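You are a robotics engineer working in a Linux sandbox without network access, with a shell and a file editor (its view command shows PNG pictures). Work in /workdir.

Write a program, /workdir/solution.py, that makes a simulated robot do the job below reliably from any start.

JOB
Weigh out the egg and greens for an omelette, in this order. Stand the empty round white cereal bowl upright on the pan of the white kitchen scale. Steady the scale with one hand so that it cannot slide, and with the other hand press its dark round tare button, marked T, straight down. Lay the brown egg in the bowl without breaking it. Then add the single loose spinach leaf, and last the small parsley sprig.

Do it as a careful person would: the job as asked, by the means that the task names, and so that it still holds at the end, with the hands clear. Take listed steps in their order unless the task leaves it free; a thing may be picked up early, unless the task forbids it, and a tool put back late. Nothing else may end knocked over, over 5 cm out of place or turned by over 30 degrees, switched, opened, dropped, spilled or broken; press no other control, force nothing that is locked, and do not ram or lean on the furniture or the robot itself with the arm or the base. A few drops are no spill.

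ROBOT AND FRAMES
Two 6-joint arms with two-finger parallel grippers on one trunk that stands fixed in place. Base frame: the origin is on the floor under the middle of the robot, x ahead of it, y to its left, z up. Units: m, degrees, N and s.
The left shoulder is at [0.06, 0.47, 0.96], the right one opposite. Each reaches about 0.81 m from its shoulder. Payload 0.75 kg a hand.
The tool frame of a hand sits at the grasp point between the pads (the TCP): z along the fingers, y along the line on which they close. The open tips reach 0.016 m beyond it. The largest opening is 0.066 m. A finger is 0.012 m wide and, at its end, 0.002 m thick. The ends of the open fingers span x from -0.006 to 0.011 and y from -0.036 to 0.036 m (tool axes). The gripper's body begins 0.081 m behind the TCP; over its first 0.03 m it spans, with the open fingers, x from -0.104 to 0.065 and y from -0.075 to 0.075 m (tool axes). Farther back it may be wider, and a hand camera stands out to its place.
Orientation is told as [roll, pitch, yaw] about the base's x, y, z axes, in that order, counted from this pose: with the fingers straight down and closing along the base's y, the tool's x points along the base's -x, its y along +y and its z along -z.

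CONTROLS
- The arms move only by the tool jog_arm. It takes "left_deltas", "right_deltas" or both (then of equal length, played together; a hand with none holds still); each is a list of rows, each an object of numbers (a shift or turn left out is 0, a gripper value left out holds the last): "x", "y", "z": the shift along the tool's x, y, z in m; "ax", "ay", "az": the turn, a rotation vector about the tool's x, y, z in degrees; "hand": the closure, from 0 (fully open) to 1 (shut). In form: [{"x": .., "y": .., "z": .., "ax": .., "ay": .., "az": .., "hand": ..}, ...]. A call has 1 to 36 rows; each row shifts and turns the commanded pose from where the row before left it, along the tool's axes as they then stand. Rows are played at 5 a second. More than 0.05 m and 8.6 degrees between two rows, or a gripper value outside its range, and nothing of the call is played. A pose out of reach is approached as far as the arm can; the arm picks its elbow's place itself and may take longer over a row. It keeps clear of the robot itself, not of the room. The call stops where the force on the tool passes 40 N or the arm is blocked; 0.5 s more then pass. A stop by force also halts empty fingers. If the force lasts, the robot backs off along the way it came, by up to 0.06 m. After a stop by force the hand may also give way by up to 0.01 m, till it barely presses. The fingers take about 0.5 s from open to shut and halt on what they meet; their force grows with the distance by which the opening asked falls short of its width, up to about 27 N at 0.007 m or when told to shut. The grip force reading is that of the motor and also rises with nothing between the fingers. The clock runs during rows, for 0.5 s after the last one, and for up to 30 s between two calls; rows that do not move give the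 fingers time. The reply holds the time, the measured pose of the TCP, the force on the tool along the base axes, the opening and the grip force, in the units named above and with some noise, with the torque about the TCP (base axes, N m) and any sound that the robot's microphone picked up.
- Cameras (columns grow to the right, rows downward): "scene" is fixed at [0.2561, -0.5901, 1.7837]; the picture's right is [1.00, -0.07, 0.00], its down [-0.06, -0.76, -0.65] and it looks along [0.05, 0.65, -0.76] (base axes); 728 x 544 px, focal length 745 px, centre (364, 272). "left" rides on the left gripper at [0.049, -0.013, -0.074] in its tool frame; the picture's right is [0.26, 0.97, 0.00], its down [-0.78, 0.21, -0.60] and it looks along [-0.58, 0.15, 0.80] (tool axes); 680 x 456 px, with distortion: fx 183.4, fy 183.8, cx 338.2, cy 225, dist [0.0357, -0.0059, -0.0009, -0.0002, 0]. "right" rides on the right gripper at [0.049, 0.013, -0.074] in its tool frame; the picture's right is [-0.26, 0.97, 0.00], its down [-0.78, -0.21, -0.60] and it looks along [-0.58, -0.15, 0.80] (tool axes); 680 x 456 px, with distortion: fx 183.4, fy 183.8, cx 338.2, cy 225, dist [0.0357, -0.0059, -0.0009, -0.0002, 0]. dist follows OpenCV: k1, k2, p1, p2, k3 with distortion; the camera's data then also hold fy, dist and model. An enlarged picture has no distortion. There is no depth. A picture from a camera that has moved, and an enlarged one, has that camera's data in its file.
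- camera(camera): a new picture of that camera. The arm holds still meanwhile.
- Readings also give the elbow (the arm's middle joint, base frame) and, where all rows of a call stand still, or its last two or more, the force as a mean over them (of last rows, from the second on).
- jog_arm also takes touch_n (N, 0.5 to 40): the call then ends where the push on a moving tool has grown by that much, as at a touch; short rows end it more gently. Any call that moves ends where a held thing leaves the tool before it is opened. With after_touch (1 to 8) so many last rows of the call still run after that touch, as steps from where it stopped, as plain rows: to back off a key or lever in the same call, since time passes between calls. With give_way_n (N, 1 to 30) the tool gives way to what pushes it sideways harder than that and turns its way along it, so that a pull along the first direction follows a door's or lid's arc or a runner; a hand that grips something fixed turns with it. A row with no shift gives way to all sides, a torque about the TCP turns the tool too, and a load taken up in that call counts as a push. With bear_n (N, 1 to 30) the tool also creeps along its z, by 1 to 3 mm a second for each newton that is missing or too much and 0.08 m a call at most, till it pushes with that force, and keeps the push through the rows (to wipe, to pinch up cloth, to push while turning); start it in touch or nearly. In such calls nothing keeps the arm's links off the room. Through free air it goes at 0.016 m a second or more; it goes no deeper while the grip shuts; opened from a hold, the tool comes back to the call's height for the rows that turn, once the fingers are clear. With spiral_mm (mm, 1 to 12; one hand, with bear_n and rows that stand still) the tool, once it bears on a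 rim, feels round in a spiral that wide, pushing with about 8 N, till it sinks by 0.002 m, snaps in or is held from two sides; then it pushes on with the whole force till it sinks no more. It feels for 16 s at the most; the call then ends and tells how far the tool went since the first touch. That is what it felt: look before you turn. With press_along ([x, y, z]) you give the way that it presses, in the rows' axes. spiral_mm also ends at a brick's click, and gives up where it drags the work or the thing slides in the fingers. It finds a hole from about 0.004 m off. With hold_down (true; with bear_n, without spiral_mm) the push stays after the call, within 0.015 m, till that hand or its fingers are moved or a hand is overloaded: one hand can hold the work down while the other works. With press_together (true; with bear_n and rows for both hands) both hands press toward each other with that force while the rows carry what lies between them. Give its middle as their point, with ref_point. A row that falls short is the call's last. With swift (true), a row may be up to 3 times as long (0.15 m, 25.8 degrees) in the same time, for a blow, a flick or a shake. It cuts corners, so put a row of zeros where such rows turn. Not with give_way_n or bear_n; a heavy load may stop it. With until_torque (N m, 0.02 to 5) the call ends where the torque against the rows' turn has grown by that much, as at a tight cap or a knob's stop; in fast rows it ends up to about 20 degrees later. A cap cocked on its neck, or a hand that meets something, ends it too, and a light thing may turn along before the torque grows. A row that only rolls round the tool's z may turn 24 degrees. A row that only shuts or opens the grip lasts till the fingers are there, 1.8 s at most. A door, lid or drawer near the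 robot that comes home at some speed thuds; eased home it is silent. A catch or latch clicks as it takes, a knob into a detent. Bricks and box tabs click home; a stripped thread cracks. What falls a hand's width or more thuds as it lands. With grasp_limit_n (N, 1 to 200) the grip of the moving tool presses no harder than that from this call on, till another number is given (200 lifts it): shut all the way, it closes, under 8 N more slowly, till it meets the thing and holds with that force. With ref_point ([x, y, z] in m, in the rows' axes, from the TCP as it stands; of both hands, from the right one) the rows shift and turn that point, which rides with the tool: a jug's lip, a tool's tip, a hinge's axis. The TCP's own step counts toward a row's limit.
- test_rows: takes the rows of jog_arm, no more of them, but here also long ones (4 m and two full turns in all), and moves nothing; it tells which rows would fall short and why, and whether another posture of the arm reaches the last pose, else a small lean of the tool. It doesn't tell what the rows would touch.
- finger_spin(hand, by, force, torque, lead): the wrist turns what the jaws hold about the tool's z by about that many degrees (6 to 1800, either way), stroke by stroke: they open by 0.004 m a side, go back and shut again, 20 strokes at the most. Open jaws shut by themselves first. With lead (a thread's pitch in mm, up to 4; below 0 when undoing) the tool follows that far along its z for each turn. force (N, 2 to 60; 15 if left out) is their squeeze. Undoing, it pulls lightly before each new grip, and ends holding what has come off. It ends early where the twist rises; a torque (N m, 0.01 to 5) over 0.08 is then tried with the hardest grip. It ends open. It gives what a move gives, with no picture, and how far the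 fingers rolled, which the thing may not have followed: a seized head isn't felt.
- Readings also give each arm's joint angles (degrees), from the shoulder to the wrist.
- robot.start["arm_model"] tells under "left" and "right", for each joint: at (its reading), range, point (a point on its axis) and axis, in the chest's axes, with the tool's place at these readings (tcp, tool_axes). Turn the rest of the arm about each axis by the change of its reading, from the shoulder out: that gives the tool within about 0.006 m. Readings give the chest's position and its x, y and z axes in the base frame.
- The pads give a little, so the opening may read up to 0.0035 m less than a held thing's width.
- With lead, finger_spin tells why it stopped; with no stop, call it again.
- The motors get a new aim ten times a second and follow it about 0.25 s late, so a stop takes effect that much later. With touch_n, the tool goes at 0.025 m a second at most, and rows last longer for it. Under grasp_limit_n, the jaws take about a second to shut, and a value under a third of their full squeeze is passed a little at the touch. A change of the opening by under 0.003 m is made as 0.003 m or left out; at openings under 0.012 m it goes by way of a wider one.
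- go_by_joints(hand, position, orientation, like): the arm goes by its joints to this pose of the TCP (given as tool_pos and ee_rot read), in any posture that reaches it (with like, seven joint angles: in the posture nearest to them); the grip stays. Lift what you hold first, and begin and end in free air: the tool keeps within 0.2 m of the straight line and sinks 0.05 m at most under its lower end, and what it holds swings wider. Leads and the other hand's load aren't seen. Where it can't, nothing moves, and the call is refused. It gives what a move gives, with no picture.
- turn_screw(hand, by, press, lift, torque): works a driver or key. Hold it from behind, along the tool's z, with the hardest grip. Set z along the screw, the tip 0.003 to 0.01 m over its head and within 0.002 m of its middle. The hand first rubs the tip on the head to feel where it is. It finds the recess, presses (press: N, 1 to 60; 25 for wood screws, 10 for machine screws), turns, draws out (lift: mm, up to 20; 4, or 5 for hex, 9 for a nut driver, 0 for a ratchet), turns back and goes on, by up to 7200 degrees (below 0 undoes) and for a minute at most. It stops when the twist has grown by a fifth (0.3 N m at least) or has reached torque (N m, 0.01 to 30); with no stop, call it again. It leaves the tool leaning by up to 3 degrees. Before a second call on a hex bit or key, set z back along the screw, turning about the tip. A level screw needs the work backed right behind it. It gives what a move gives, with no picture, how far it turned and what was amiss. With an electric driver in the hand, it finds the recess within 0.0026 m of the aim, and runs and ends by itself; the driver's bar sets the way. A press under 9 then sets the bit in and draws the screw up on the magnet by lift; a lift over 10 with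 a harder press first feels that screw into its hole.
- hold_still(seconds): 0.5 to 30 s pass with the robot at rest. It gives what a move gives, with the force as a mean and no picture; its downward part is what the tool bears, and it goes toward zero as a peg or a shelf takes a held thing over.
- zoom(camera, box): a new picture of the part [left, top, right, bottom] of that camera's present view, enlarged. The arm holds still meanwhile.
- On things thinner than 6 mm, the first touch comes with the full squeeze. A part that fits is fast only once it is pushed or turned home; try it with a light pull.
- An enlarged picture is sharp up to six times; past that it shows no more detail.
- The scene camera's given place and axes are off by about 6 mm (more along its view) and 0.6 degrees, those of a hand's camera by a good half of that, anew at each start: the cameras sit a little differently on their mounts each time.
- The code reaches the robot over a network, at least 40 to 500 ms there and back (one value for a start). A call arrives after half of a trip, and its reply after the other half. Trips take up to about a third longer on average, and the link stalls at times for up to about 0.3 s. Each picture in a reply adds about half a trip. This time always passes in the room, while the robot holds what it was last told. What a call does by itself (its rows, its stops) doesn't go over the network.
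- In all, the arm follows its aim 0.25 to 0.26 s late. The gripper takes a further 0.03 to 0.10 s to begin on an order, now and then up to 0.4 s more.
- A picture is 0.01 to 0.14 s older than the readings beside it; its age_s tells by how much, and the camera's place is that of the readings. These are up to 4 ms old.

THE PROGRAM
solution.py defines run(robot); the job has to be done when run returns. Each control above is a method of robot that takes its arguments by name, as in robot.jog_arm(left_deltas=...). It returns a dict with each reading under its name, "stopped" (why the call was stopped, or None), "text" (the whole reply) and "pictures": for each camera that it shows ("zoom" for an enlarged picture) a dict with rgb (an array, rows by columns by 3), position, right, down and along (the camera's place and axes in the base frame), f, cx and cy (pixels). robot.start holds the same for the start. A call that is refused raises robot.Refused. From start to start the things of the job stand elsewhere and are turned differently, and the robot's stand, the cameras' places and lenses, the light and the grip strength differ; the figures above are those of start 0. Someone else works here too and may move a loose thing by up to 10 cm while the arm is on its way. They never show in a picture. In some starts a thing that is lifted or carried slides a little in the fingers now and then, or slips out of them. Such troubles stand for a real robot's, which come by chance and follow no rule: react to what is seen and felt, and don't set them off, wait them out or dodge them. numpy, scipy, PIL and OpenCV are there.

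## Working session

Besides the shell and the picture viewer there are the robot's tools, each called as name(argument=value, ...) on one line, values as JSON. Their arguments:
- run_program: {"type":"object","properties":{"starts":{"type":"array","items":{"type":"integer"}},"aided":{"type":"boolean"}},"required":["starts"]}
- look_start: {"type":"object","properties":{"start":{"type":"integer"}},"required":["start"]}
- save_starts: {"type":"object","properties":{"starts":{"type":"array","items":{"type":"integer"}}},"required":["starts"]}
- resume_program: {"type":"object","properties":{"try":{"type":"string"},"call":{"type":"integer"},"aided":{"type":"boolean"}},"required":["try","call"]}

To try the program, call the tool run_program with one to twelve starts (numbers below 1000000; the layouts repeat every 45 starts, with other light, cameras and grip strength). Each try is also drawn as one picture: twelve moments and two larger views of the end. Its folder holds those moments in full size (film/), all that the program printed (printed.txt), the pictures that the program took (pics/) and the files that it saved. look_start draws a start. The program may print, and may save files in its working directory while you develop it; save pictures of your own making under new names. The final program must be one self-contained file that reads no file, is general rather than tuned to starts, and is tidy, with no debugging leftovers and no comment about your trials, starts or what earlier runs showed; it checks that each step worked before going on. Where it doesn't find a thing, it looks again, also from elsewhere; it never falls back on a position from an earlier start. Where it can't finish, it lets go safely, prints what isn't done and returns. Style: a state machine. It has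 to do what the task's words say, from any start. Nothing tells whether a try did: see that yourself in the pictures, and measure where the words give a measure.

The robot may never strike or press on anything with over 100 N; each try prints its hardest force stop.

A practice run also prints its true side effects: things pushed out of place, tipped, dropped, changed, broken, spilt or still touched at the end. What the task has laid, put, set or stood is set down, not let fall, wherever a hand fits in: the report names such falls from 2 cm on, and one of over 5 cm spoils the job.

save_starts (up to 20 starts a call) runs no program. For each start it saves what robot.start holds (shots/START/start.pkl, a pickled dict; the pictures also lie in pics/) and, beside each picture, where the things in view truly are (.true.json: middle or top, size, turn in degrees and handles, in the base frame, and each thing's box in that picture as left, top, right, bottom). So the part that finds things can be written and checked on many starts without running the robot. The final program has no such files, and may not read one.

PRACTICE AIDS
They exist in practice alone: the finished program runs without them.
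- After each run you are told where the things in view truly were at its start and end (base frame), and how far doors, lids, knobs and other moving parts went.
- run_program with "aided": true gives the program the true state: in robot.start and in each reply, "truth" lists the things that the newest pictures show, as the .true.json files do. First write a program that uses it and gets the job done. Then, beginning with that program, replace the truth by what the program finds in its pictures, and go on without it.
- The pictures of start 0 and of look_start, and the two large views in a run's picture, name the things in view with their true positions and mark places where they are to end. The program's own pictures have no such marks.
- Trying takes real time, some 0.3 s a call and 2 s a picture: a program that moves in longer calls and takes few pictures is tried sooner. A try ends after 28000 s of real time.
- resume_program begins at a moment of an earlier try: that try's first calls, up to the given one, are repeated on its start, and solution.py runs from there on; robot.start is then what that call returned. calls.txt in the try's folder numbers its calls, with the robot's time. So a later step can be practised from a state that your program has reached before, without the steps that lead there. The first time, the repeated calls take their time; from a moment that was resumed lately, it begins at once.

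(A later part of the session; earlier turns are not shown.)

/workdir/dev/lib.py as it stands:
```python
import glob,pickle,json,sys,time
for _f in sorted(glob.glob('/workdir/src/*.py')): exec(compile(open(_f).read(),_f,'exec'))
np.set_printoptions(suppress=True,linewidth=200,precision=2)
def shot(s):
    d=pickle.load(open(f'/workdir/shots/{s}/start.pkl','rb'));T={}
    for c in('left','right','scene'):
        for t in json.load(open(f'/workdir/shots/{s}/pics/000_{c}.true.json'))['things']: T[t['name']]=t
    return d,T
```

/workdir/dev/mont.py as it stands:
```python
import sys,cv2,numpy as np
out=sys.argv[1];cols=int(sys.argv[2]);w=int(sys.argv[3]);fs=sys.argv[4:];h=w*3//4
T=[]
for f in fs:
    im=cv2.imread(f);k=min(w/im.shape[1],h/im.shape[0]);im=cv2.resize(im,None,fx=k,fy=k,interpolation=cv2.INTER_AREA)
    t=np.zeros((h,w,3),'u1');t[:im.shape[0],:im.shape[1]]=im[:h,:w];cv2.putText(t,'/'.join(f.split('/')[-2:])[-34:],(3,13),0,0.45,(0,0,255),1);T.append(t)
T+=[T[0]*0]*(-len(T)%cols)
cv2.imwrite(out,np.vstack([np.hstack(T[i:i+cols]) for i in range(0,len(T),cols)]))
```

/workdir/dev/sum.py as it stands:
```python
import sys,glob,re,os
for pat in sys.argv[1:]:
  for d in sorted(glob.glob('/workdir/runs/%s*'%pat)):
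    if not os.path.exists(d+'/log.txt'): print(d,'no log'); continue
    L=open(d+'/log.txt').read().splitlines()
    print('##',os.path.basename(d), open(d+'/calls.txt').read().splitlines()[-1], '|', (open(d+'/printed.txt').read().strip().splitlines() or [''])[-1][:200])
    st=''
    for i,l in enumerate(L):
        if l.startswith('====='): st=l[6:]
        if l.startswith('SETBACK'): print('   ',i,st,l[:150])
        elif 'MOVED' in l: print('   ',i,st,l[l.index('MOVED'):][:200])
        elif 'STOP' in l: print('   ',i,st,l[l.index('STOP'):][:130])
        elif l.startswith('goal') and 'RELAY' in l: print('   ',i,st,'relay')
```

run_program(starts=[40,43,44,1,3,4,5,6,7,8,9,10], aided=true)

```text
start 40: the program ran to its end; ended at 346 s after 198 calls; force stops 0; side effects: none; picture: runs/026_start40/film.png
truly, at the start (base frame, m): cereal bowl middle [0.43, 0.2, 0.934], turned -90.0 degrees; kitchen scale pan top [0.457, -0.043, 0.918], turned 177.0 degrees; kitchen scale middle [0.458, -0.025, 0.909], turned 177.0 degrees; kitchen scale tare button middle [0.407, 0.064, 0.919], slid to -0.0 (shut 0.0, open 0.002); egg middle [0.439, -0.176, 0.919], turned -174.0 degrees; spinach leaf middle [0.312, -0.194, 0.904], turned -143.0 degrees; parsley sprig middle [0.269, 0.106, 0.921], turned 66.0 degrees; top right island drawer middle [0.477, 0.02, 0.779], slid to 0.0 (shut 0.0, open 0.475)
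truly, at the end (base frame, m): cereal bowl middle [0.467, -0.051, 0.952], turned -102.0 degrees; kitchen scale pan top [0.457, -0.043, 0.918], turned 177.0 degrees; kitchen scale middle [0.458, -0.025, 0.909], turned 177.0 degrees; kitchen scale tare button middle [0.407, 0.064, 0.919], slid to -0.0 (shut 0.0, open 0.002); egg middle [0.473, -0.049, 0.945], turned 130.0 degrees; spinach leaf middle [0.452, -0.076, 0.963], turned -120.0 degrees; parsley sprig middle [0.451, -0.033, 0.968], turned 40.0 degrees; china garlic spoon middle [0.585, 0.645, 0.916], turned -59.0 degrees; square dinner plate middle [0.659, 0.452, 0.914], turned -83.0 degrees; china salt spoon middle [0.636, 0.669, 0.916], turned -57.0 degrees
truly, parts that move: kitchen scale tare button slides from 0 (shut) to 2 (open) mm: -0 at the start, -0 to 2 on the way, -0 at the end; top right island drawer slides from 0 (shut) to 475 (open) mm: 0 at the start, 0 to 0 on the way, 0 at the end; dial turns from 0 (shut) to 355 (open) degrees: 0 at the start, 0 to 0 on the way, 0 at the end
While adding the parsley sprig: the right arm was stopped in row 5 (right hand): the held thing left the tool.
All done.

start 43: the program ran to its end; ended at 322 s after 191 calls; force stops 0; side effects: none; picture: runs/026_start43/film.png
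truly, at the start (base frame, m): cereal bowl middle [0.456, 0.245, 0.934], turned 178.0 degrees; kitchen scale pan top [0.518, -0.06, 0.918], turned -90.0 degrees; kitchen scale middle [0.5, -0.06, 0.909], turned -90.0 degrees; kitchen scale tare button middle [0.414, -0.115, 0.919], slid to -0.0 (shut 0.0, open 0.002); egg middle [0.56, -0.31, 0.919], turned 73.0 degrees; spinach leaf middle [0.323, -0.266, 0.904], turned -25.0 degrees; parsley sprig middle [0.396, 0.084, 0.921], turned 90.0 degrees
truly, at the end (base frame, m): cereal bowl middle [0.519, -0.068, 0.952], turned 152.0 degrees; kitchen scale pan top [0.518, -0.06, 0.918], turned -90.0 degrees; kitchen scale middle [0.5, -0.06, 0.909], turned -90.0 degrees; kitchen scale tare button middle [0.414, -0.115, 0.919], slid to -0.0 (shut 0.0, open 0.002); egg middle [0.525, -0.064, 0.945], turned 130.0 degrees; spinach leaf middle [0.505, -0.092, 0.959], turned 42.0 degrees; parsley sprig middle [0.541, -0.082, 0.982], turned 29.0 degrees; china garlic spoon middle [0.635, 0.595, 0.916], turned -59.0 degrees
truly, parts that move: kitchen scale tare button slides from 0 (shut) to 2 (open) mm: -0 at the start, -0 to 2 on the way, -0 at the end; top right island drawer slides from 0 (shut) to 475 (open) mm: 0 at the start, 0 to 0 on the way, 0 at the end; second right island drawer slides from 0 (shut) to 475 (open) mm: 0 at the start, 0 to 0 on the way, 0 at the end; dial turns from 0 (shut) to 355 (open) degrees: 0 at the start, 0 to 0 on the way, 0 at the end
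All done.

start 44: the program ran to its end; ended at 296 s after 154 calls; force stops 0; side effects: none; picture: runs/026_start44/film.png
truly, at the start (base frame, m): cereal bowl middle [0.48, 0.25, 0.934], turned -90.0 degrees; kitchen scale pan top [0.478, 0.004, 0.918], turned 101.0 degrees; kitchen scale middle [0.496, 0.007, 0.909], turned 101.0 degrees; kitchen scale tare button middle [0.57, 0.078, 0.919], slid to -0.0 (shut 0.0, open 0.002); egg middle [0.503, -0.2, 0.919], turned 45.0 degrees; spinach leaf middle [0.317, -0.133, 0.904], turned 113.0 degrees; parsley sprig middle [0.329, 0.22, 0.921], turned -44.0 degrees
truly, at the end (base frame, m): cereal bowl middle [0.474, -0.007, 0.952], turned -111.0 degrees; kitchen scale pan top [0.478, 0.004, 0.918], turned 101.0 degrees; kitchen scale middle [0.496, 0.007, 0.909], turned 101.0 degrees; kitchen scale tare button middle [0.57, 0.077, 0.919], slid to -0.0 (shut 0.0, open 0.002); egg middle [0.475, 0.008, 0.945], turned 89.0 degrees; spinach leaf middle [0.469, -0.02, 0.944], turned 26.0 degrees; parsley sprig middle [0.48, -0.046, 0.98], turned -168.0 degrees
truly, parts that move: kitchen scale tare button slides from 0 (shut) to 2 (open) mm: -0 at the start, -0 to 2 on the way, -0 at the end; top right island drawer slides from 0 (shut) to 475 (open) mm: 0 at the start, 0 to 0 on the way, 0 at the end; dial turns from 0 (shut) to 355 (open) degrees: 0 at the start, 0 to 0 on the way, 0 at the end; second right island drawer slides from 0 (shut) to 475 (open) mm: 0 at the start, 0 to 0 on the way, 0 at the end; third right island drawer slides from 0 (shut) to 475 (open) mm: 0 at the start, 0 to 0 on the way, 0 at the end
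All done.

start 1: the program ran to its end; ended at 295 s after 200 calls; force stops 0; side effects: none; picture: runs/026_start1/film.png
truly, at the start (base frame, m): cereal bowl middle [0.424, 0.247, 0.934], turned -85.0 degrees; kitchen scale pan top [0.491, 0.004, 0.918], turned -133.0 degrees; kitchen scale middle [0.478, 0.016, 0.909], turned -133.0 degrees; kitchen scale tare button middle [0.378, 0.034, 0.919], slid to -0.0 (shut 0.0, open 0.002); egg middle [0.442, -0.151, 0.919], turned 153.0 degrees; spinach leaf middle [0.291, -0.237, 0.904], turned -170.0 degrees; parsley sprig middle [0.28, 0.133, 0.921], turned 92.0 degrees; top right island drawer middle [0.477, 0.02, 0.779], slid to 0.0 (shut 0.0, open 0.475)
truly, at the end (base frame, m): cereal bowl middle [0.488, -0.005, 0.952], turned -100.0 degrees; kitchen scale pan top [0.491, 0.004, 0.918], turned -133.0 degrees; kitchen scale middle [0.478, 0.016, 0.909], turned -133.0 degrees; kitchen scale tare button middle [0.378, 0.034, 0.919], slid to -0.0 (shut 0.0, open 0.002); egg middle [0.497, 0.002, 0.945], turned 135.0 degrees; spinach leaf middle [0.476, -0.021, 0.954], turned 173.0 degrees; parsley sprig middle [0.487, -0.016, 0.96], turned 117.0 degrees; china garlic spoon middle [0.585, 0.645, 0.916], turned -59.0 degrees; square dinner plate middle [0.659, 0.452, 0.914], turned -83.0 degrees; china salt spoon middle [0.636, 0.669, 0.916], turned -57.0 degrees
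truly, parts that move: kitchen scale tare button slides from 0 (shut) to 2 (open) mm: -0 at the start, -0 to 2 on the way, -0 at the end; top right island drawer slides from 0 (shut) to 475 (open) mm: 0 at the start, 0 to 0 on the way, 0 at the end; dial turns from 0 (shut) to 355 (open) degrees: 0 at the start, 0 to 0 on the way, 0 at the end
While taring the scale: the scale has been moved.
While adding the parsley sprig: the left arm was stopped in row 3 (left hand): the held thing left the tool.
All done.

start 3: the program ran to its end; ended at 220 s after 99 calls; force stops 0; side effects: none; picture: runs/026_start3/film.png
truly, at the start (base frame, m): cereal bowl middle [0.361, 0.276, 0.934], turned -88.0 degrees; kitchen scale pan top [0.465, 0.014, 0.918], turned 1.0 degrees; kitchen scale middle [0.465, -0.004, 0.909], turned 1.0 degrees; kitchen scale tare button middle [0.522, -0.089, 0.919], slid to -0.0 (shut 0.0, open 0.002); egg middle [0.518, -0.227, 0.919], turned -180.0 degrees; spinach leaf middle [0.257, -0.143, 0.904], turned 112.0 degrees; parsley sprig middle [0.292, 0.057, 0.921], turned 114.0 degrees; top right island drawer middle [0.477, 0.02, 0.779], slid to 0.0 (shut 0.0, open 0.475)
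truly, at the end (base frame, m): cereal bowl middle [0.361, 0.276, 0.934], turned -88.0 degrees; kitchen scale pan top [0.465, 0.014, 0.918], turned 1.0 degrees; kitchen scale middle [0.465, -0.004, 0.909], turned 1.0 degrees; kitchen scale tare button middle [0.522, -0.089, 0.919], slid to -0.0 (shut 0.0, open 0.002); egg middle [0.518, -0.227, 0.919], turned -180.0 degrees; spinach leaf middle [0.257, -0.143, 0.904], turned 112.0 degrees; parsley sprig middle [0.292, 0.057, 0.921], turned 114.0 degrees; china garlic spoon middle [0.585, 0.645, 0.916], turned -59.0 degrees; square dinner plate middle [0.659, 0.453, 0.914], turned -83.0 degrees; china salt spoon middle [0.635, 0.669, 0.916], turned -57.0 degrees
truly, parts that move: kitchen scale tare button slides from 0 (shut) to 2 (open) mm: -0 at the start, -0 to -0 on the way, -0 at the end; top right island drawer slides from 0 (shut) to 475 (open) mm: 0 at the start, 0 to 0 on the way, 0 at the end; dial turns from 0 (shut) to 355 (open) degrees: 0 at the start, 0 to 0 on the way, 0 at the end
While standing the bowl on the scale: it is no longer where it was.
While standing the bowl on the scale: it is no longer where it was.
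While standing the bowl on the scale: it is no longer where it was.
While standing the bowl on the scale: it is no longer where it was.
While standing the bowl on the scale: it is no longer where it was.
While standing the bowl on the scale: it is no longer where it was.
While standing the bowl on the scale: it is no longer where it was.
While standing the bowl on the scale: it is no longer where it was.
While standing the bowl on the scale: it is no longer where it was.
While standing the bowl on the scale: it is no longer where it was.
While standing the bowl on the scale: it is no longer where it was.
While standing the bowl on the scale: it is no longer where it was.
Not done: standing the bowl on the scale; taring the scale; laying the egg in the bowl; adding the spinach leaf; adding the parsley sprig.

start 4: the program ran to its end; ended at 250 s after 169 calls; force stops 0; side effects: none; picture: runs/026_start4/film.png
truly, at the start (base frame, m): cereal bowl middle [0.43, 0.2, 0.934], turned -90.0 degrees; kitchen scale pan top [0.459, 0.004, 0.918], turned -91.0 degrees; kitchen scale middle [0.441, 0.004, 0.909], turned -91.0 degrees; kitchen scale tare button middle [0.354, -0.05, 0.919], slid to -0.0 (shut 0.0, open 0.002); egg middle [0.441, -0.146, 0.919], turned -98.0 degrees; spinach leaf middle [0.294, -0.184, 0.904], turned 23.0 degrees; parsley sprig middle [0.262, 0.209, 0.921], turned 12.0 degrees; top right island drawer middle [0.477, 0.02, 0.779], slid to 0.0 (shut 0.0, open 0.475)
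truly, at the end (base frame, m): cereal bowl middle [0.458, -0.005, 0.952], turned -101.0 degrees; kitchen scale pan top [0.459, 0.004, 0.918], turned -91.0 degrees; kitchen scale middle [0.441, 0.004, 0.909], turned -91.0 degrees; kitchen scale tare button middle [0.354, -0.05, 0.919], slid to -0.0 (shut 0.0, open 0.002); egg middle [0.463, -0.002, 0.945], turned -46.0 degrees; spinach leaf middle [0.441, -0.023, 0.956], turned 60.0 degrees; parsley sprig middle [0.478, -0.029, 0.983], turned 21.0 degrees; square dinner plate middle [0.659, 0.453, 0.914], turned -83.0 degrees; china salt spoon middle [0.635, 0.669, 0.916], turned -57.0 degrees
truly, parts that move: kitchen scale tare button slides from 0 (shut) to 2 (open) mm: -0 at the start, -0 to 2 on the way, -0 at the end; top right island drawer slides from 0 (shut) to 475 (open) mm: 0 at the start, 0 to 0 on the way, 0 at the end; dial turns from 0 (shut) to 355 (open) degrees: 0 at the start, 0 to 0 on the way, 0 at the end; second right island drawer slides from 0 (shut) to 475 (open) mm: 0 at the start, 0 to 0 on the way, 0 at the end
All done.

start 5: the program ran to its end; ended at 287 s after 156 calls; force stops 0; side effects: none; picture: runs/026_start5/film.png
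truly, at the start (base frame, m): cereal bowl middle [0.433, 0.142, 0.934], turned -8.0 degrees; kitchen scale pan top [0.459, -0.065, 0.918], turned -91.0 degrees; kitchen scale middle [0.441, -0.065, 0.909], turned -91.0 degrees; kitchen scale tare button middle [0.354, -0.119, 0.919], slid to -0.0 (shut 0.0, open 0.002); egg middle [0.425, -0.261, 0.919], turned -101.0 degrees; spinach leaf middle [0.327, -0.252, 0.904], turned 106.0 degrees; parsley sprig middle [0.286, 0.12, 0.921], turned -67.0 degrees; top right island drawer middle [0.477, -0.03, 0.779], slid to 0.0 (shut 0.0, open 0.475)
truly, at the end (base frame, m): cereal bowl middle [0.462, -0.069, 0.952], turned -21.0 degrees; kitchen scale pan top [0.459, -0.065, 0.918], turned -91.0 degrees; kitchen scale middle [0.441, -0.065, 0.909], turned -91.0 degrees; kitchen scale tare button middle [0.354, -0.119, 0.919], slid to -0.0 (shut 0.0, open 0.002); egg middle [0.467, -0.067, 0.945], turned -49.0 degrees; spinach leaf middle [0.454, -0.099, 0.94], turned -4.0 degrees; parsley sprig middle [0.431, -0.053, 0.966], turned 111.0 degrees; china garlic spoon middle [0.585, 0.595, 0.916], turned -59.0 degrees; square dinner plate middle [0.659, 0.402, 0.914], turned -83.0 degrees; china salt spoon middle [0.636, 0.619, 0.916], turned -57.0 degrees; mushroom slice middle [0.659, 0.686, 0.955], turned -180.0 degrees; mushroom slice middle [0.667, 0.684, 0.962], turned -27.0 degrees
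truly, parts that move: kitchen scale tare button slides from 0 (shut) to 2 (open) mm: -0 at the start, -0 to 2 on the way, -0 at the end; top right island drawer slides from 0 (shut) to 475 (open) mm: 0 at the start, 0 to 0 on the way, 0 at the end; second right island drawer slides from 0 (shut) to 475 (open) mm: 0 at the start, 0 to 0 on the way, 0 at the end; dial turns from 0 (shut) to 355 (open) degrees: 0 at the start, 0 to 0 on the way, 0 at the end
All done.

start 6: the program ran to its end; ended at 340 s after 216 calls; force stops 0; side effects: none; picture: runs/026_start6/film.png
truly, at the start (base frame, m): cereal bowl middle [0.417, 0.344, 0.934], turned 1.0 degrees; kitchen scale pan top [0.451, 0.1, 0.918], turned 93.0 degrees; kitchen scale middle [0.469, 0.101, 0.909], turned 93.0 degrees; kitchen scale tare button middle [0.552, 0.16, 0.919], slid to -0.0 (shut 0.0, open 0.002); egg middle [0.422, -0.044, 0.919], turned 178.0 degrees; spinach leaf middle [0.269, -0.109, 0.904], turned 16.0 degrees; parsley sprig middle [0.271, 0.308, 0.921], turned -72.0 degrees
truly, at the end (base frame, m): cereal bowl middle [0.457, 0.091, 0.952], turned -31.0 degrees; kitchen scale pan top [0.451, 0.1, 0.918], turned 93.0 degrees; kitchen scale middle [0.469, 0.101, 0.909], turned 93.0 degrees; kitchen scale tare button middle [0.552, 0.16, 0.919], slid to -0.0 (shut 0.0, open 0.002); egg middle [0.438, 0.093, 0.945], turned -114.0 degrees; spinach leaf middle [0.471, 0.079, 0.931], turned -74.0 degrees; parsley sprig middle [0.476, 0.077, 0.975], turned -75.0 degrees; square dinner plate middle [0.659, 0.553, 0.914], turned -83.0 degrees
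truly, parts that move: kitchen scale tare button slides from 0 (shut) to 2 (open) mm: -0 at the start, -0 to 2 on the way, -0 at the end; top right island drawer slides from 0 (shut) to 475 (open) mm: 0 at the start, 0 to 0 on the way, 0 at the end; dial turns from 0 (shut) to 355 (open) degrees: 0 at the start, 0 to 0 on the way, 0 at the end; second right island drawer slides from 0 (shut) to 475 (open) mm: 0 at the start, 0 to 0 on the way, 0 at the end
All done.

start 7: the program ran to its end; ended at 225 s after 151 calls; force stops 0; side effects: none; picture: runs/026_start7/film.png
truly, at the start (base frame, m): cereal bowl middle [0.359, 0.38, 0.934], turned 10.0 degrees; kitchen scale pan top [0.424, 0.013, 0.918], turned 91.0 degrees; kitchen scale middle [0.442, 0.013, 0.909], turned 91.0 degrees; kitchen scale tare button middle [0.527, 0.069, 0.919], slid to -0.0 (shut 0.0, open 0.002); egg middle [0.423, -0.131, 0.919], turned -50.0 degrees; spinach leaf middle [0.264, -0.144, 0.904], turned -45.0 degrees; parsley sprig middle [0.392, 0.201, 0.921], turned -32.0 degrees; top right island drawer middle [0.477, 0.07, 0.779], slid to 0.0 (shut 0.0, open 0.475)
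truly, at the end (base frame, m): cereal bowl middle [0.421, 0.004, 0.952], turned -24.0 degrees; kitchen scale pan top [0.424, 0.013, 0.918], turned 91.0 degrees; kitchen scale middle [0.442, 0.013, 0.909], turned 91.0 degrees; kitchen scale tare button middle [0.527, 0.069, 0.919], slid to -0.0 (shut 0.0, open 0.002); egg middle [0.419, 0.004, 0.945], turned -50.0 degrees; spinach leaf middle [0.396, 0.012, 0.947], turned -134.0 degrees; parsley sprig middle [0.389, 0.012, 0.977], turned -147.0 degrees; square dinner plate middle [0.659, 0.503, 0.914], turned -83.0 degrees
truly, parts that move: kitchen scale tare button slides from 0 (shut) to 2 (open) mm: -0 at the start, -0 to 2 on the way, -0 at the end; top right island drawer slides from 0 (shut) to 475 (open) mm: 0 at the start, 0 to 0 on the way, 0 at the end; dial turns from 0 (shut) to 355 (open) degrees: 0 at the start, 0 to 0 on the way, 0 at the end; second right island drawer slides from 0 (shut) to 475 (open) mm: 0 at the start, 0 to 0 on the way, 0 at the end; third right island drawer slides from 0 (shut) to 475 (open) mm: 0 at the start, 0 to 0 on the way, 0 at the end
All done.

start 8: the program ran to its end; ended at 219 s after 156 calls; force stops 0; side effects: none; picture: runs/026_start8/film.png
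truly, at the start (base frame, m): cereal bowl middle [0.312, 0.237, 0.934], turned 106.0 degrees; kitchen scale pan top [0.468, -0.06, 0.918], turned -90.0 degrees; kitchen scale middle [0.45, -0.06, 0.909], turned -90.0 degrees; kitchen scale tare button middle [0.364, -0.115, 0.919], slid to -0.0 (shut 0.0, open 0.002); egg middle [0.55, -0.242, 0.919], turned 147.0 degrees; spinach leaf middle [0.305, -0.309, 0.904], turned -173.0 degrees; parsley sprig middle [0.276, -0.023, 0.921], turned -85.0 degrees; top right island drawer middle [0.477, -0.03, 0.779], slid to 0.0 (shut 0.0, open 0.475)
truly, at the end (base frame, m): cereal bowl middle [0.466, -0.068, 0.952], turned 98.0 degrees; kitchen scale pan top [0.468, -0.06, 0.918], turned -90.0 degrees; kitchen scale middle [0.45, -0.06, 0.909], turned -90.0 degrees; kitchen scale tare button middle [0.364, -0.115, 0.919], slid to -0.0 (shut 0.0, open 0.002); egg middle [0.476, -0.061, 0.945], turned 132.0 degrees; spinach leaf middle [0.45, -0.078, 0.954], turned -119.0 degrees; parsley sprig middle [0.46, -0.093, 0.978], turned -44.0 degrees; china garlic spoon middle [0.585, 0.595, 0.916], turned -59.0 degrees; square dinner plate middle [0.659, 0.403, 0.914], turned -83.0 degrees; china salt spoon middle [0.635, 0.619, 0.916], turned -57.0 degrees
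truly, parts that move: kitchen scale tare button slides from 0 (shut) to 2 (open) mm: -0 at the start, -0 to 2 on the way, -0 at the end; top right island drawer slides from 0 (shut) to 475 (open) mm: 0 at the start, 0 to 0 on the way, 0 at the end; second right island drawer slides from 0 (shut) to 475 (open) mm: 0 at the start, 0 to 0 on the way, 0 at the end; dial turns from 0 (shut) to 355 (open) degrees: 0 at the start, 0 to 0 on the way, 0 at the end
All done.

start 9: the program ran to its end; ended at 339 s after 177 calls; force stops 0; side effects: none; picture: runs/026_start9/film.png
truly, at the start (base frame, m): cereal bowl middle [0.394, 0.254, 0.934], turned -56.0 degrees; kitchen scale pan top [0.518, -0.06, 0.918], turned -90.0 degrees; kitchen scale middle [0.5, -0.06, 0.909], turned -90.0 degrees; kitchen scale tare button middle [0.414, -0.115, 0.919], slid to -0.0 (shut 0.0, open 0.002); egg middle [0.469, -0.254, 0.919], turned -112.0 degrees; spinach leaf middle [0.479, -0.221, 0.904], turned 105.0 degrees; parsley sprig middle [0.324, 0.065, 0.921], turned 107.0 degrees
truly, at the end (base frame, m): cereal bowl middle [0.518, -0.068, 0.952], turned -77.0 degrees; kitchen scale pan top [0.518, -0.06, 0.918], turned -90.0 degrees; kitchen scale middle [0.5, -0.06, 0.909], turned -90.0 degrees; kitchen scale tare button middle [0.414, -0.115, 0.919], slid to -0.0 (shut 0.0, open 0.002); egg middle [0.517, -0.07, 0.945], turned -54.0 degrees; spinach leaf middle [0.503, -0.089, 0.958], turned 46.0 degrees; parsley sprig middle [0.507, -0.032, 0.97], turned 73.0 degrees; china garlic spoon middle [0.635, 0.595, 0.916], turned -59.0 degrees
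truly, parts that move: kitchen scale tare button slides from 0 (shut) to 2 (open) mm: -0 at the start, -0 to 2 on the way, -0 at the end; top right island drawer slides from 0 (shut) to 475 (open) mm: 0 at the start, 0 to 0 on the way, 0 at the end; second right island drawer slides from 0 (shut) to 475 (open) mm: 0 at the start, 0 to 0 on the way, 0 at the end; dial turns from 0 (shut) to 355 (open) degrees: 0 at the start, 0 to 0 on the way, 0 at the end
All done.

start 10: the program ran to its end; ended at 256 s after 159 calls; force stops 0; side effects: none; picture: runs/026_start10/film.png
truly, at the start (base frame, m): cereal bowl middle [0.43, 0.15, 0.934], turned -90.0 degrees; kitchen scale pan top [0.468, -0.06, 0.918], turned -90.0 degrees; kitchen scale middle [0.45, -0.06, 0.909], turned -90.0 degrees; kitchen scale tare button middle [0.364, -0.115, 0.919], slid to -0.0 (shut 0.0, open 0.002); egg middle [0.284, -0.315, 0.919], turned -34.0 degrees; spinach leaf middle [0.276, -0.09, 0.904], turned -111.0 degrees; parsley sprig middle [0.283, 0.164, 0.921], turned 136.0 degrees; top right island drawer middle [0.477, -0.03, 0.779], slid to 0.0 (shut 0.0, open 0.475)
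truly, at the end (base frame, m): cereal bowl middle [0.463, -0.059, 0.952], turned -102.0 degrees; kitchen scale pan top [0.468, -0.06, 0.918], turned -90.0 degrees; kitchen scale middle [0.45, -0.06, 0.909], turned -90.0 degrees; kitchen scale tare button middle [0.364, -0.115, 0.919], slid to -0.0 (shut 0.0, open 0.002); egg middle [0.465, -0.055, 0.945], turned -47.0 degrees; spinach leaf middle [0.438, -0.045, 0.951], turned -87.0 degrees; parsley sprig middle [0.461, -0.091, 0.973], turned -55.0 degrees; square dinner plate middle [0.659, 0.403, 0.914], turned -83.0 degrees
truly, parts that move: kitchen scale tare button slides from 0 (shut) to 2 (open) mm: -0 at the start, -0 to 2 on the way, -0 at the end; top right island drawer slides from 0 (shut) to 475 (open) mm: 0 at the start, 0 to 0 on the way, 0 at the end; second right island drawer slides from 0 (shut) to 475 (open) mm: 0 at the start, 0 to 0 on the way, 0 at the end; dial turns from 0 (shut) to 355 (open) degrees: 0 at the start, 0 to 0 on the way, 0 at the end
All done.
```

```bash
cd /workdir && grep -h "still there" runs/026_*/log.txt | sort | awk '{print}' | head -80; python3 dev/sum.py 026 | grep -v "no longer" | head -60; sed -n 25,62p runs/026_start3/log.txt | grep -v miss | cut -c1-200
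```

```text
still there False [0. 0. 0.]
still there False [0. 0. 0.]
still there False [0. 0. 0.]
still there False [0. 0. 0.]
still there False [0. 0. 0.]
still there False [0. 0. 0.]
still there False [0. 0. 0.]
still there False [0. 0. 0.]
still there False [0. 0. 0.]
still there False [0. 0. 0.]
still there False [0. 0. 0.]
still there False [0. 0. 0.]
still there True [ 0.  -1.5  0. ]
still there True [ 0. -0.  0.]
still there True [ 0.0376 -0.095   0.    ]
still there True [ 0.0468 -0.3765  0.    ]
still there True [ 0.237  -0.0093  0.    ]
still there True [ 0.3207 -0.1575  0.    ]
still there True [ 0.3603 -0.3684  0.    ]
still there True [ 0.3632 -0.0326  0.    ]
still there True [ 0.531  -0.4151  0.    ]
still there True [ 0.5764 -0.2306  0.    ]
still there True [ 0.9666 -1.3146  0.    ]
still there True [-0.0537  0.095   0.    ]
still there True [-0.0812 -0.3353  0.    ]
still there True [-0.2099 -0.4363  0.    ]
still there True [-0.2444 -0.32    0.    ]
still there True [-0.276  -0.5512  0.    ]
still there True [-0.2923 -0.2359  0.    ]
still there True [-0.3502  0.1942  0.    ]
still there True [-0.3719 -0.0922  0.    ]
still there True [-0.3742  0.1311  0.    ]
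still there True [-0.4794  0.1706  0.    ]
still there True [-0.4967  0.4478  0.    ]
still there True [-0.5  0.   0. ]
still there True [-0.5  0.   0. ]
still there True [-0.5  0.5  0. ]
still there True [-0.5  0.5  0. ]
still there True [-0.5  1.   0. ]
still there True [-0.5 -0.5  0. ]
still there True [-0.5026 -0.92    0.    ]
still there True [-0.5306 -0.3322  0.    ]
still there True [-0.534 -0.37   0.   ]
still there True [-0.6103 -0.0092  0.    ]
still there True [-0.6945 -0.1888  0.    ]
still there True [-0.7189 -0.0431  0.    ]
still there True [-0.8519 -0.1604  0.    ]
still there True [-0.9105 -0.1551  0.    ]
still there True [-0.9552  0.6784  0.    ]
still there True [-1.   0.5  0. ]
still there True [-1.0146  0.3602  0.    ]
still there True [0.  0.5 0. ]
still there True [0.  1.5 0. ]
still there True [0.  1.5 0. ]
still there True [0. 0. 0.]
still there True [0.0316 0.4808 0.    ]
still there True [0.0544 0.3347 0.    ]
still there True [0.1552 0.0965 0.    ]
still there True [0.5 0.5 0. ]
still there True [0.8684 0.4146 0.    ]
still there True [1.6904 0.0951 0.    ]
still there True [3.5 0.  0. ]
## 026_start1 200 295.4 s jog_arm | All done.
    117 TARE cereal bowl SETBACK the scale has been moved
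    416 PLACE parsley sprig MOVED spinach leaf [0.48, -0.021, 0.955]->[0.483, -0.024, 0.954]
    418 PLACE parsley sprig MOVED spinach leaf [0.483, -0.024, 0.954]->[0.476, -0.021, 0.954]
    419 PLACE parsley sprig SETBACK the left arm was stopped in row 3 (left hand): the held thing left the tool
## 026_start10 159 255.7 s jog_arm | All done.
    330 PLACE parsley sprig MOVED spinach leaf [0.441, -0.049, 0.946]->[0.438, -0.045, 0.951]
## 026_start3 99 219.6 s jog_arm | Not done: standing the bowl on the scale; taring the scale; laying the egg in the bowl; adding the spinach leaf; adding the parsley sprig.
## 026_start4 169 249.9 s zoom | All done.
    351 PLACE parsley sprig MOVED spinach leaf [0.447, -0.023, 0.955]->[0.442, -0.023, 0.956]
    352 PLACE parsley sprig MOVED egg [0.461, -0.005, 0.947]->[0.463, -0.002, 0.945]
## 026_start40 198 346.0 s jog_arm | All done.
    349 PICK parsley sprig STOP stopped in row 5 (right hand): the held thing left the tool; the commanded pose is now the measured one | [0.273, 0.106, 0.92
    350 PICK parsley sprig SETBACK the right arm was stopped in row 5 (right hand): the held thing left the tool
    417 PLACE parsley sprig MOVED spinach leaf [0.453, -0.068, 0.959]->[0.45, -0.071, 0.959]
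    423 PLACE parsley sprig MOVED spinach leaf [0.45, -0.071, 0.959]->[0.451, -0.075, 0.961]
    424 PLACE parsley sprig MOVED parsley sprig [0.462, -0.034, 0.979]->[0.451, -0.033, 0.968]
## 026_start43 191 321.8 s jog_arm | All done.
    400 PLACE parsley sprig MOVED spinach leaf [0.506, -0.086, 0.958]->[0.505, -0.09, 0.959]
    405 PLACE parsley sprig MOVED parsley sprig [0.533, -0.075, 0.988]->[0.541, -0.082, 0.982]
## 026_start44 154 295.4 s jog_arm | All done.
    317 PLACE parsley sprig MOVED spinach leaf [0.468, -0.021, 0.945]->[0.469, -0.025, 0.943]
    320 PLACE parsley sprig MOVED spinach leaf [0.469, -0.025, 0.943]->[0.469, -0.02, 0.944]
## 026_start5 156 286.6 s jog_arm | All done.
    265 PLACE spinach leaf MOVED spinach leaf [0.453, -0.101, 0.946]->[0.453, -0.099, 0.94]
    328 PLACE parsley sprig MOVED parsley sprig [0.45, -0.055, 0.99]->[0.431, -0.053, 0.966]
## 026_start6 216 339.8 s jog_arm | All done.
    321 PLACE spinach leaf relay
## 026_start7 151 224.7 s jog_arm | All done.
## 026_start8 156 218.6 s jog_arm | All done.
    319 PLACE parsley sprig MOVED egg [0.471, -0.067, 0.946]->[0.475, -0.063, 0.945]
    321 PLACE parsley sprig MOVED spinach leaf [0.453, -0.084, 0.958]->[0.451, -0.081, 0.956]
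## 026_start9 177 338.4 s jog_arm | All done.
    236 PICK egg MOVED spinach leaf [0.479, -0.221, 0.904]->[0.478, -0.217, 0.904]
    383 PLACE parsley sprig MOVED spinach leaf [0.499, -0.084, 0.957]->[0.503, -0.089, 0.958]
  look left v003
sight left 0.9872 [  9.1849 -13.8834  15.2236] [-4.5917  0.1141  0.0228]
calibrate left 2.3640 [-1.7  1.2 -0.8  3.3  3.  -0.4] [-4.3102 -4.0898]
  jog left 25.1000 4 [0.4173 0.0189 1.0937] L 0.565 F 5 4.4000 o 0.0660   | [0.361, 0.276, 0.934] tilt 0
  look left v004
sight left 0.8206 [-3.1693 -0.5748 -1.3209] [-0.0421 -0.0136 -0.2042]
calibrate left 5.0385 [-0.4  1.2 -1.1  2.5  3.4  0.8] [ -8.5957 -10.5407]
===== SURVEY cereal bowl
  jog left 30.8000 19 [0.308  0.4691 1.1455] L 0.466 F 15 8.1000 o 0.0660   | [0.361, 0.276, 0.934] tilt 0
  look scene v005
scale (Scale(xy=array([ 0.4516, -0.0142]), angle=np.float64(4.743402110784861)), np.float32(0.99477285))
bowl [(np.float64(0.8419469833374024), array([0.344 , 0.2625, 0.9   ]))]
food egg (array([ 0.5074, -0.2386]), 91, np.float64(0.053), np.float64(0.041), True, 0.9)
food spinach leaf (array([ 0.247 , -0.1522]), 94, np.float64(0.048), np.float64(0.038), True, 0.9)
food parsley sprig (array([0.2958, 0.0197]), -164, np.float64(0.073), np.float64(0.03), True, 0.9)
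===== NEXT cereal bowl
===== LOOK cereal bowl
  jog left 35.4000 10 [0.3587 0.2466 1.1051] L 0.506 F 17 -8.6000 o 0.0660   | [0.361, 0.276, 0.934] tilt 0
  look left v006
bowl [(np.float64(0.695547358194987), array([0.3475, 0.267 , 0.9   ]))]
===== PICK cereal bowl
grasp left cost 1.7 lean 16 L 0.293 roll 93 at [0.2894 0.3049 0.953 ] open 0.042 [0.3475 0.267  0.9   ]
  jog left 41.9000 15 [0.2834 0.3089 1.0296] L 0.289 F 13 6.7000 o 0.0660   | [0.361, 0.276, 0.934] tilt 0
  look left v007
bowl [(np.float64(0.4038239495228913), array([0.345, 0.266, 0.9  ]))]
grasp left cost 0.0 lean 16 L 0.292 roll 93 at [0.2872 0.3043 0.953 ] open 0.042 [0.345 0.266 0.9  ]
  jog left 44.5000 4 [0.283  0.3062 0.9964] L 0.287 F 5 5.0000 o 0.0420   | [0.361, 0.276, 0.934] tilt 0
  look left v008
bowl [(np.float64(0.26531808853149413), array([0.3515, 0.2665, 0.9   ]))]
still there False [0. 0. 0.]
SETBACK it is no longer where it was
===== RECOVER cereal bowl
```

```bash
cd /workdir && grep -h -B1 "still there" runs/026_*/log.txt | grep "^bowl" | cut -c1-90 | sort | uniq -c; echo; for d in runs/026_*; do grep -A0 "^bowl" $d/log.txt | sed -E 's/.*float64\(([0-9.]{4}).*/\1/' | tr '\n' ' '; echo $d; done; python3 dev/mont.py /tmp/m.png 2 700 runs/026_start3/v007.jpg runs/026_start3/v008.jpg runs/026_start4/v007.jpg runs/026_start4/v008.jpg
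```

```text
      1 bowl [(np.float64(0.26531808853149413), array([0.3515, 0.2665, 0.9   ]))]
      1 bowl [(np.float64(0.2733323838975694), array([0.3515, 0.2665, 0.9   ]))]
      1 bowl [(np.float64(0.2772845836600872), array([0.3515, 0.2665, 0.9   ]))]
      1 bowl [(np.float64(0.2795442581176758), array([0.3515, 0.2665, 0.9   ]))]
      1 bowl [(np.float64(0.28310203552246094), array([0.351 , 0.2665, 0.9   ]))]
      1 bowl [(np.float64(0.28724275588989256), array([0.3515, 0.2665, 0.9   ]))]
      1 bowl [(np.float64(0.2885218048095703), array([0.3515, 0.2665, 0.9   ]))]
      1 bowl [(np.float64(0.2909720642398102), array([0.354, 0.264, 0.9  ]))]
      1 bowl [(np.float64(0.2952237892150879), array([0.3515, 0.2665, 0.9   ]))]
      1 bowl [(np.float64(0.29795204162597655), array([0.3515, 0.2665, 0.9   ]))]
      1 bowl [(np.float64(0.30513108378708964), array([0.351 , 0.2665, 0.9   ]))]
      1 bowl [(np.float64(0.34570404052734377), array([0.353 , 0.2645, 0.9   ]))]
      1 bowl [(np.float64(0.3681308255337252), array([0.428, 0.349, 0.9  ]))]
      1 bowl [(np.float64(0.36892243187026225), array([0.397, 0.243, 0.9  ]))]
      1 bowl [(np.float64(0.3813618485645581), array([ 0.478 , -0.0335,  0.918 ]))]
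      1 bowl [(np.float64(0.42204230722754893), array([ 0.497 , -0.0305,  0.918 ]))]
      1 bowl [(np.float64(0.511570649988511), array([0.4628, 0.065 , 0.918 ]))]
      1 bowl [(np.float64(0.5331407301496751), array([0.424, 0.204, 0.9  ]))]
      1 bowl [(np.float64(0.5860991844764123), array([0.3495, 0.387 , 0.9   ]))]
      1 bowl [(np.float64(0.6064100078507966), array([0.4235, 0.159 , 0.9   ]))]
      1 bowl [(np.float64(0.6295419311523438), array([0.5129, 0.0407, 0.918 ]))]
      1 bowl [(np.float64(0.6597555571911382), array([0.4835, 0.252 , 0.9   ]))]
      1 bowl [(np.float64(0.7264053797957921), array([0.415, 0.251, 0.9  ]))]
      1 bowl [(np.float64(0.7274716821047339), array([0.4435, 0.2475, 0.9   ]))]
      1 bowl [(np.float64(0.7375682756012562), array([0.424 , 0.1375, 0.9   ]))]
      1 bowl [(np.float64(0.7425979765334932), array([0.3115, 0.2615, 0.9   ]))]
      1 bowl [(np.float64(0.7956023263459159), array([0.432, 0.2  , 0.9  ]))]

0.86 -- 0.92 -- 0.70 -- 0.86 -- 0.72 -- 0.59 -- 0.52 -- 0.86 -- 0.62 -- 0.64 -- bowl [(np.float32(0.13141651), array([ 0.4594, -0.0295,  0.918 ]))] -- bowl [(np.float32(0.39254904), array([ 0.4824, -0.004 ,  0.918 ]))] -- 0.51 -- 0.47 -- 0.52 -- 0.64 -- bowl [(np.float32(0.3679712), array([ 0.4869, -0.0075,  0.918 ]))] -- 0.46 runs/026_start1
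0.96 -- 0.97 -- 0.89 -- 0.47 -- 0.60 -- 0.64 -- bowl [(np.float32(0.34041214), array([ 0.4598, -0.0577,  0.918 ]))] -- 0.95 -- 0.55 -- 0.59 -- 0.52 -- 0.72 -- 0.52 runs/026_start10
0.75 -- 0.84 -- 0.69 -- 0.40 -- 0.26 -- 0.70 -- 0.40 -- 0.27 -- 0.69 -- 0.38 -- 0.27 -- 0.69 -- 0.40 -- 0.29 -- 0.69 -- 0.38 -- 0.28 -- 0.70 -- 0.39 -- 0.34 -- 0.69 -- 0.39 -- 0.29 -- 0.68 -- 0.41 -- 0.28 -- 0.70 -- 0.40 -- 0.27 -- 0.70 -- 0.39 -- 0.30 -- 0.69 -- 0.41 -- 0.28 -- 0.69 -- 0.40 -- 0.29 runs/026_start3
0.99 -- 0.99 -- 0.85 -- 0.72 -- 0.53 -- 0.67 -- bowl [(np.float32(0.28295627), array([ 0.4538, -0.0058,  0.918 ]))] -- bowl [(np.float32(0.34875402), array([ 0.4578, -0.0068,  0.918 ]))] -- 0.84 -- 0.50 -- 0.59 -- 0.56 -- 0.53 -- 0.86 -- bowl [(np.float32(0.40272206), array([ 0.4548, -0.0123,  0.918 ]))] -- 0.55 -- 0.61 -- 0.74 runs/026_start4
0.82 -- 0.87 -- 0.84 -- 0.87 -- 0.79 -- 0.68 -- bowl [(np.float32(0.36975253), array([ 0.4715, -0.0568,  0.918 ]))] -- bowl [(np.float32(0.39257908), array([ 0.4755, -0.0583,  0.918 ]))] -- 0.69 -- 0.51 -- 0.70 -- 0.70 -- 0.61 -- 0.61 runs/026_start40
0.93 -- 0.96 -- 0.61 -- 0.83 -- 0.72 -- 0.73 -- 0.49 -- 0.38 -- 0.58 -- bowl [(np.float32(0.31692815), array([ 0.5142, -0.0741,  0.918 ]))] -- 0.86 -- 0.56 -- 0.59 -- 0.60 -- 0.63 -- 0.78 -- 0.71 -- 0.54 runs/026_start43
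0.99 -- 0.99 -- 0.74 -- 0.87 -- 0.65 -- 0.68 -- bowl [(np.float32(0.2886432), array([ 0.4785, -0.0127,  0.918 ]))] -- 0.95 -- 0.52 -- 0.58 -- 0.55 -- bowl [(np.float32(0.40032125), array([ 0.482 , -0.0117,  0.918 ]))] -- 0.53 -- 0.69 runs/026_start44
0.99 -- 0.99 -- 0.91 -- 0.86 -- 0.73 -- 0.61 -- bowl [(np.float32(0.26808402), array([ 0.4558, -0.0797,  0.918 ]))] -- 0.83 -- 0.59 -- 0.68 -- 0.64 -- 0.82 -- 0.63 runs/026_start5
0.75 -- 0.79 -- 0.62 -- 0.61 -- 0.36 -- 0.73 -- 0.54 -- 0.51 -- 0.81 -- 0.51 -- 0.64 -- bowl [(np.float32(0.45912316), array([0.4687, 0.0952, 0.918 ]))] -- 0.58 -- bowl [(np.float32(0.79910755), array([0.4657, 0.0977, 0.918 ]))] -- 0.65 runs/026_start6
0.64 -- 0.68 -- 0.62 -- 0.81 -- 0.58 -- 0.87 -- bowl [(np.float32(0.32530123), array([0.4159, 0.0073, 0.918 ]))] -- bowl [(np.float32(0.40274984), array([0.4159, 0.0063, 0.918 ]))] -- 0.61 -- 0.67 -- 0.64 -- 0.74 -- 0.69 runs/026_start7
0.77 -- 0.81 -- 0.54 -- 0.88 -- 0.74 -- 0.54 -- 0.33 -- 0.79 -- 0.60 -- 0.62 -- 0.59 -- 0.60 -- 0.55 runs/026_start8
0.79 -- bowl [(np.float32(0.6847867), array([0.3955, 0.243 , 0.9   ]))] -- 0.68 -- 0.41 -- 0.36 -- 0.64 -- 0.51 -- 0.42 -- 0.56 -- bowl [(np.float32(0.047868744), array([ 0.5205, -0.1123,  0.918 ]))] -- bowl [(np.float32(0.21435942), array([ 0.5195, -0.0813,  0.918 ]))] -- 0.72 -- 0.47 -- bowl [(np.float32(0.21495748), array([ 0.5095, -0.1123,  0.918 ]))] -- 0.59 -- 0.56 -- 0.60 -- 0.64 -- bowl [(np.float32(0.7552455), array([ 0.525 , -0.0818,  0.918 ]))] -- 0.54 runs/026_start9
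```

View /tmp/m.png

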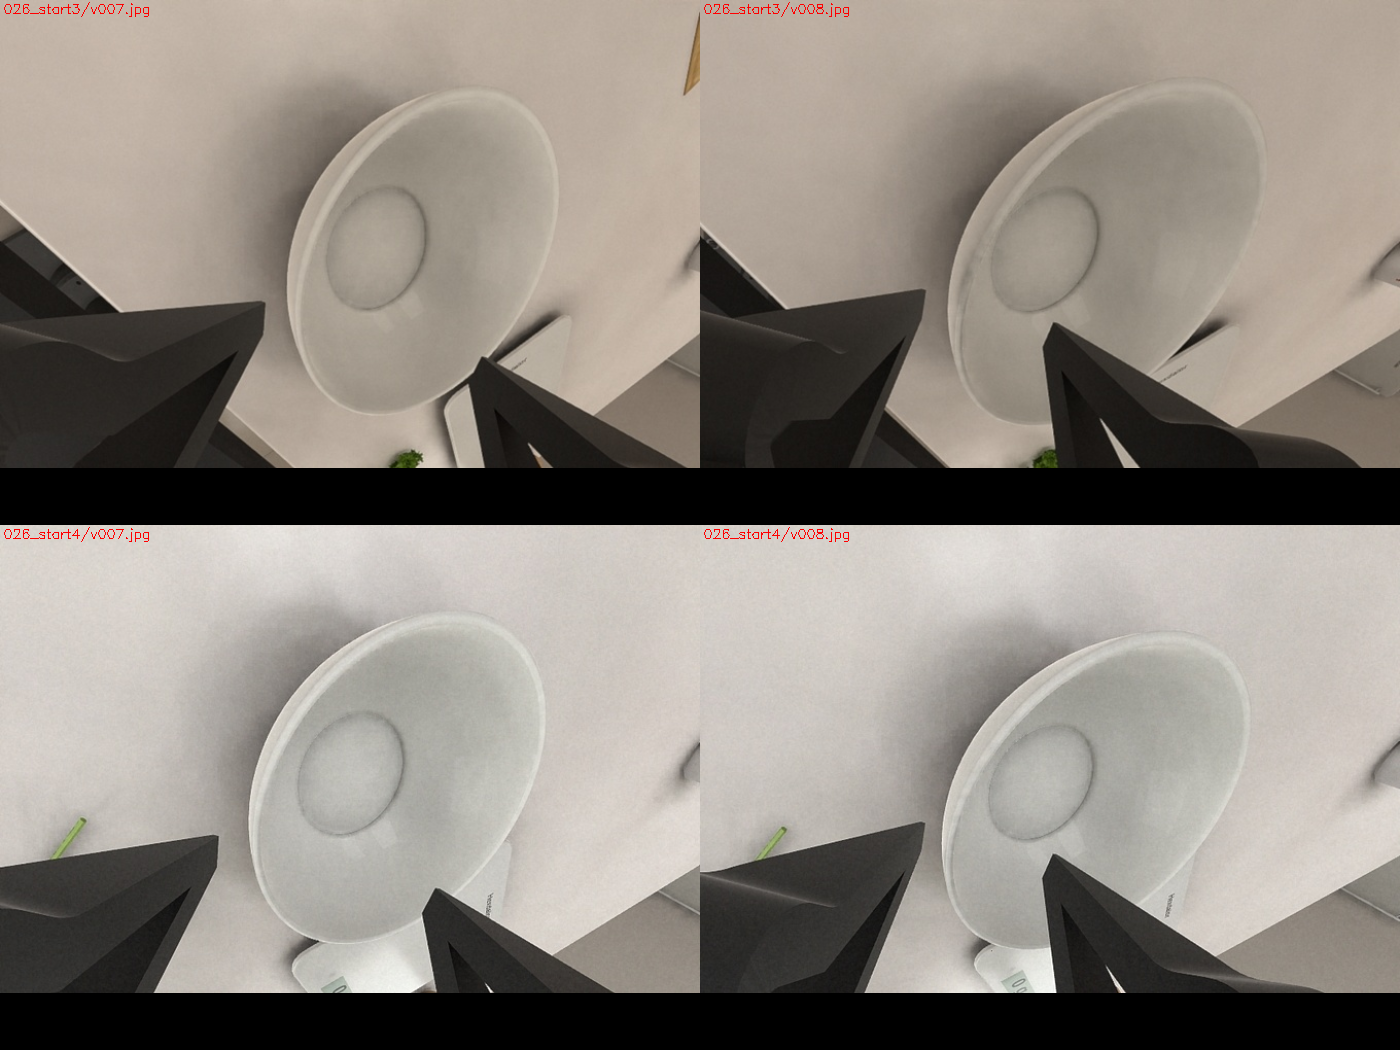

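```bash
cd /workdir && cat dev/t1.py | head -30; cat > dev/bowlset.py <<'EOF'
import glob,re,os,pickle,numpy as np
items=[]
for d in sorted(glob.glob('/workdir/runs/02[0-9]_*')):
    if not os.path.exists(d+'/log.txt'): continue
    L=open(d+'/log.txt').read().splitlines()
    view=None; st=''
    seenpos=set()
    for l in L:
        if l.startswith('====='): st=l[6:]
        m=re.match(r'\s+look (\w+) (v\d+)',l)
        if m: view=m.groups()
        if l.startswith('bowl [') and view:
            f=re.findall(r'float\d+\(([-0-9.e]+)\), array\(\[([^\]]+)\]',l)
            if not f: continue
            s,p=max(f,key=lambda a:float(a[0]))
            p=np.array([float(x) for x in p.split(',')])
            key=(st,view[0],round(p[0],2),round(p[1],2),round(float(s),1))
            if key in seenpos: continue
            seenpos.add(key)
            items.append(dict(run=d,cam=view[0],v=view[1],state=st,s=float(s),p=p))
pickle.dump(items,open('/tmp/bowlset.pkl','wb'))
print(len(items))
import collections
g=collections.defaultdict(list)
for it in items: g[(it['state'].split()[0],'bowl' in it['state'],it['cam']=='scene')].append(it['s'])
for k,v in sorted(g.items()): print(k,len(v),np.percentile(v,[0,5,10,25,50,90]).round(2))
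EOF
python3 dev/bowlset.py
```

```text
exec(open('/workdir/dev/lib.py').read())
import re,pickle
def loadview(f):
    v=View.__new__(View); v.__dict__.update(pickle.load(open(f+'.pkl','rb'))); v.rgb=cv2.imread(f+'.jpg')[...,::-1].copy(); return v
def scale_of(d):
    l=[l for l in open(d+'/log.txt') if l.startswith('scale (')][0]
    n=re.findall(r'-?\d+\.\d+',l); return Scale(np.array([float(n[0]),float(n[1])]),float(n[2]))
if __name__=='__main__':
    for d,vs in [('015_start7',[9]),('014_start5',[9]),('015_start8',[9]),('015_start6',[9]),('015_start4',[9]),('015_start3',[9]),('016_start5',range(5,14))]:
        d='/workdir/runs/'+d
        for k in vs: print(d[-10:],k,text_length(loadview(d+'/v%03d'%k),scale_of(d)))
602
('LOOK', False, False) 181 [0.05 0.25 0.44 0.52 0.57 0.69]
('LOOK', False, True) 20 [0.4  0.56 0.58 0.66 0.74 0.87]
('LOOK', True, False) 108 [0.52 0.55 0.58 0.62 0.68 0.88]
('PICK', True, False) 80 [0.27 0.4  0.44 0.51 0.72 0.88]
('PLACE', False, False) 132 [0.2  0.26 0.29 0.35 0.51 0.69]
('PLACE', False, True) 33 [0.43 0.53 0.59 0.75 0.81 0.89]
('SURVEY', True, True) 48 [0.42 0.48 0.59 0.69 0.84 0.94]
```

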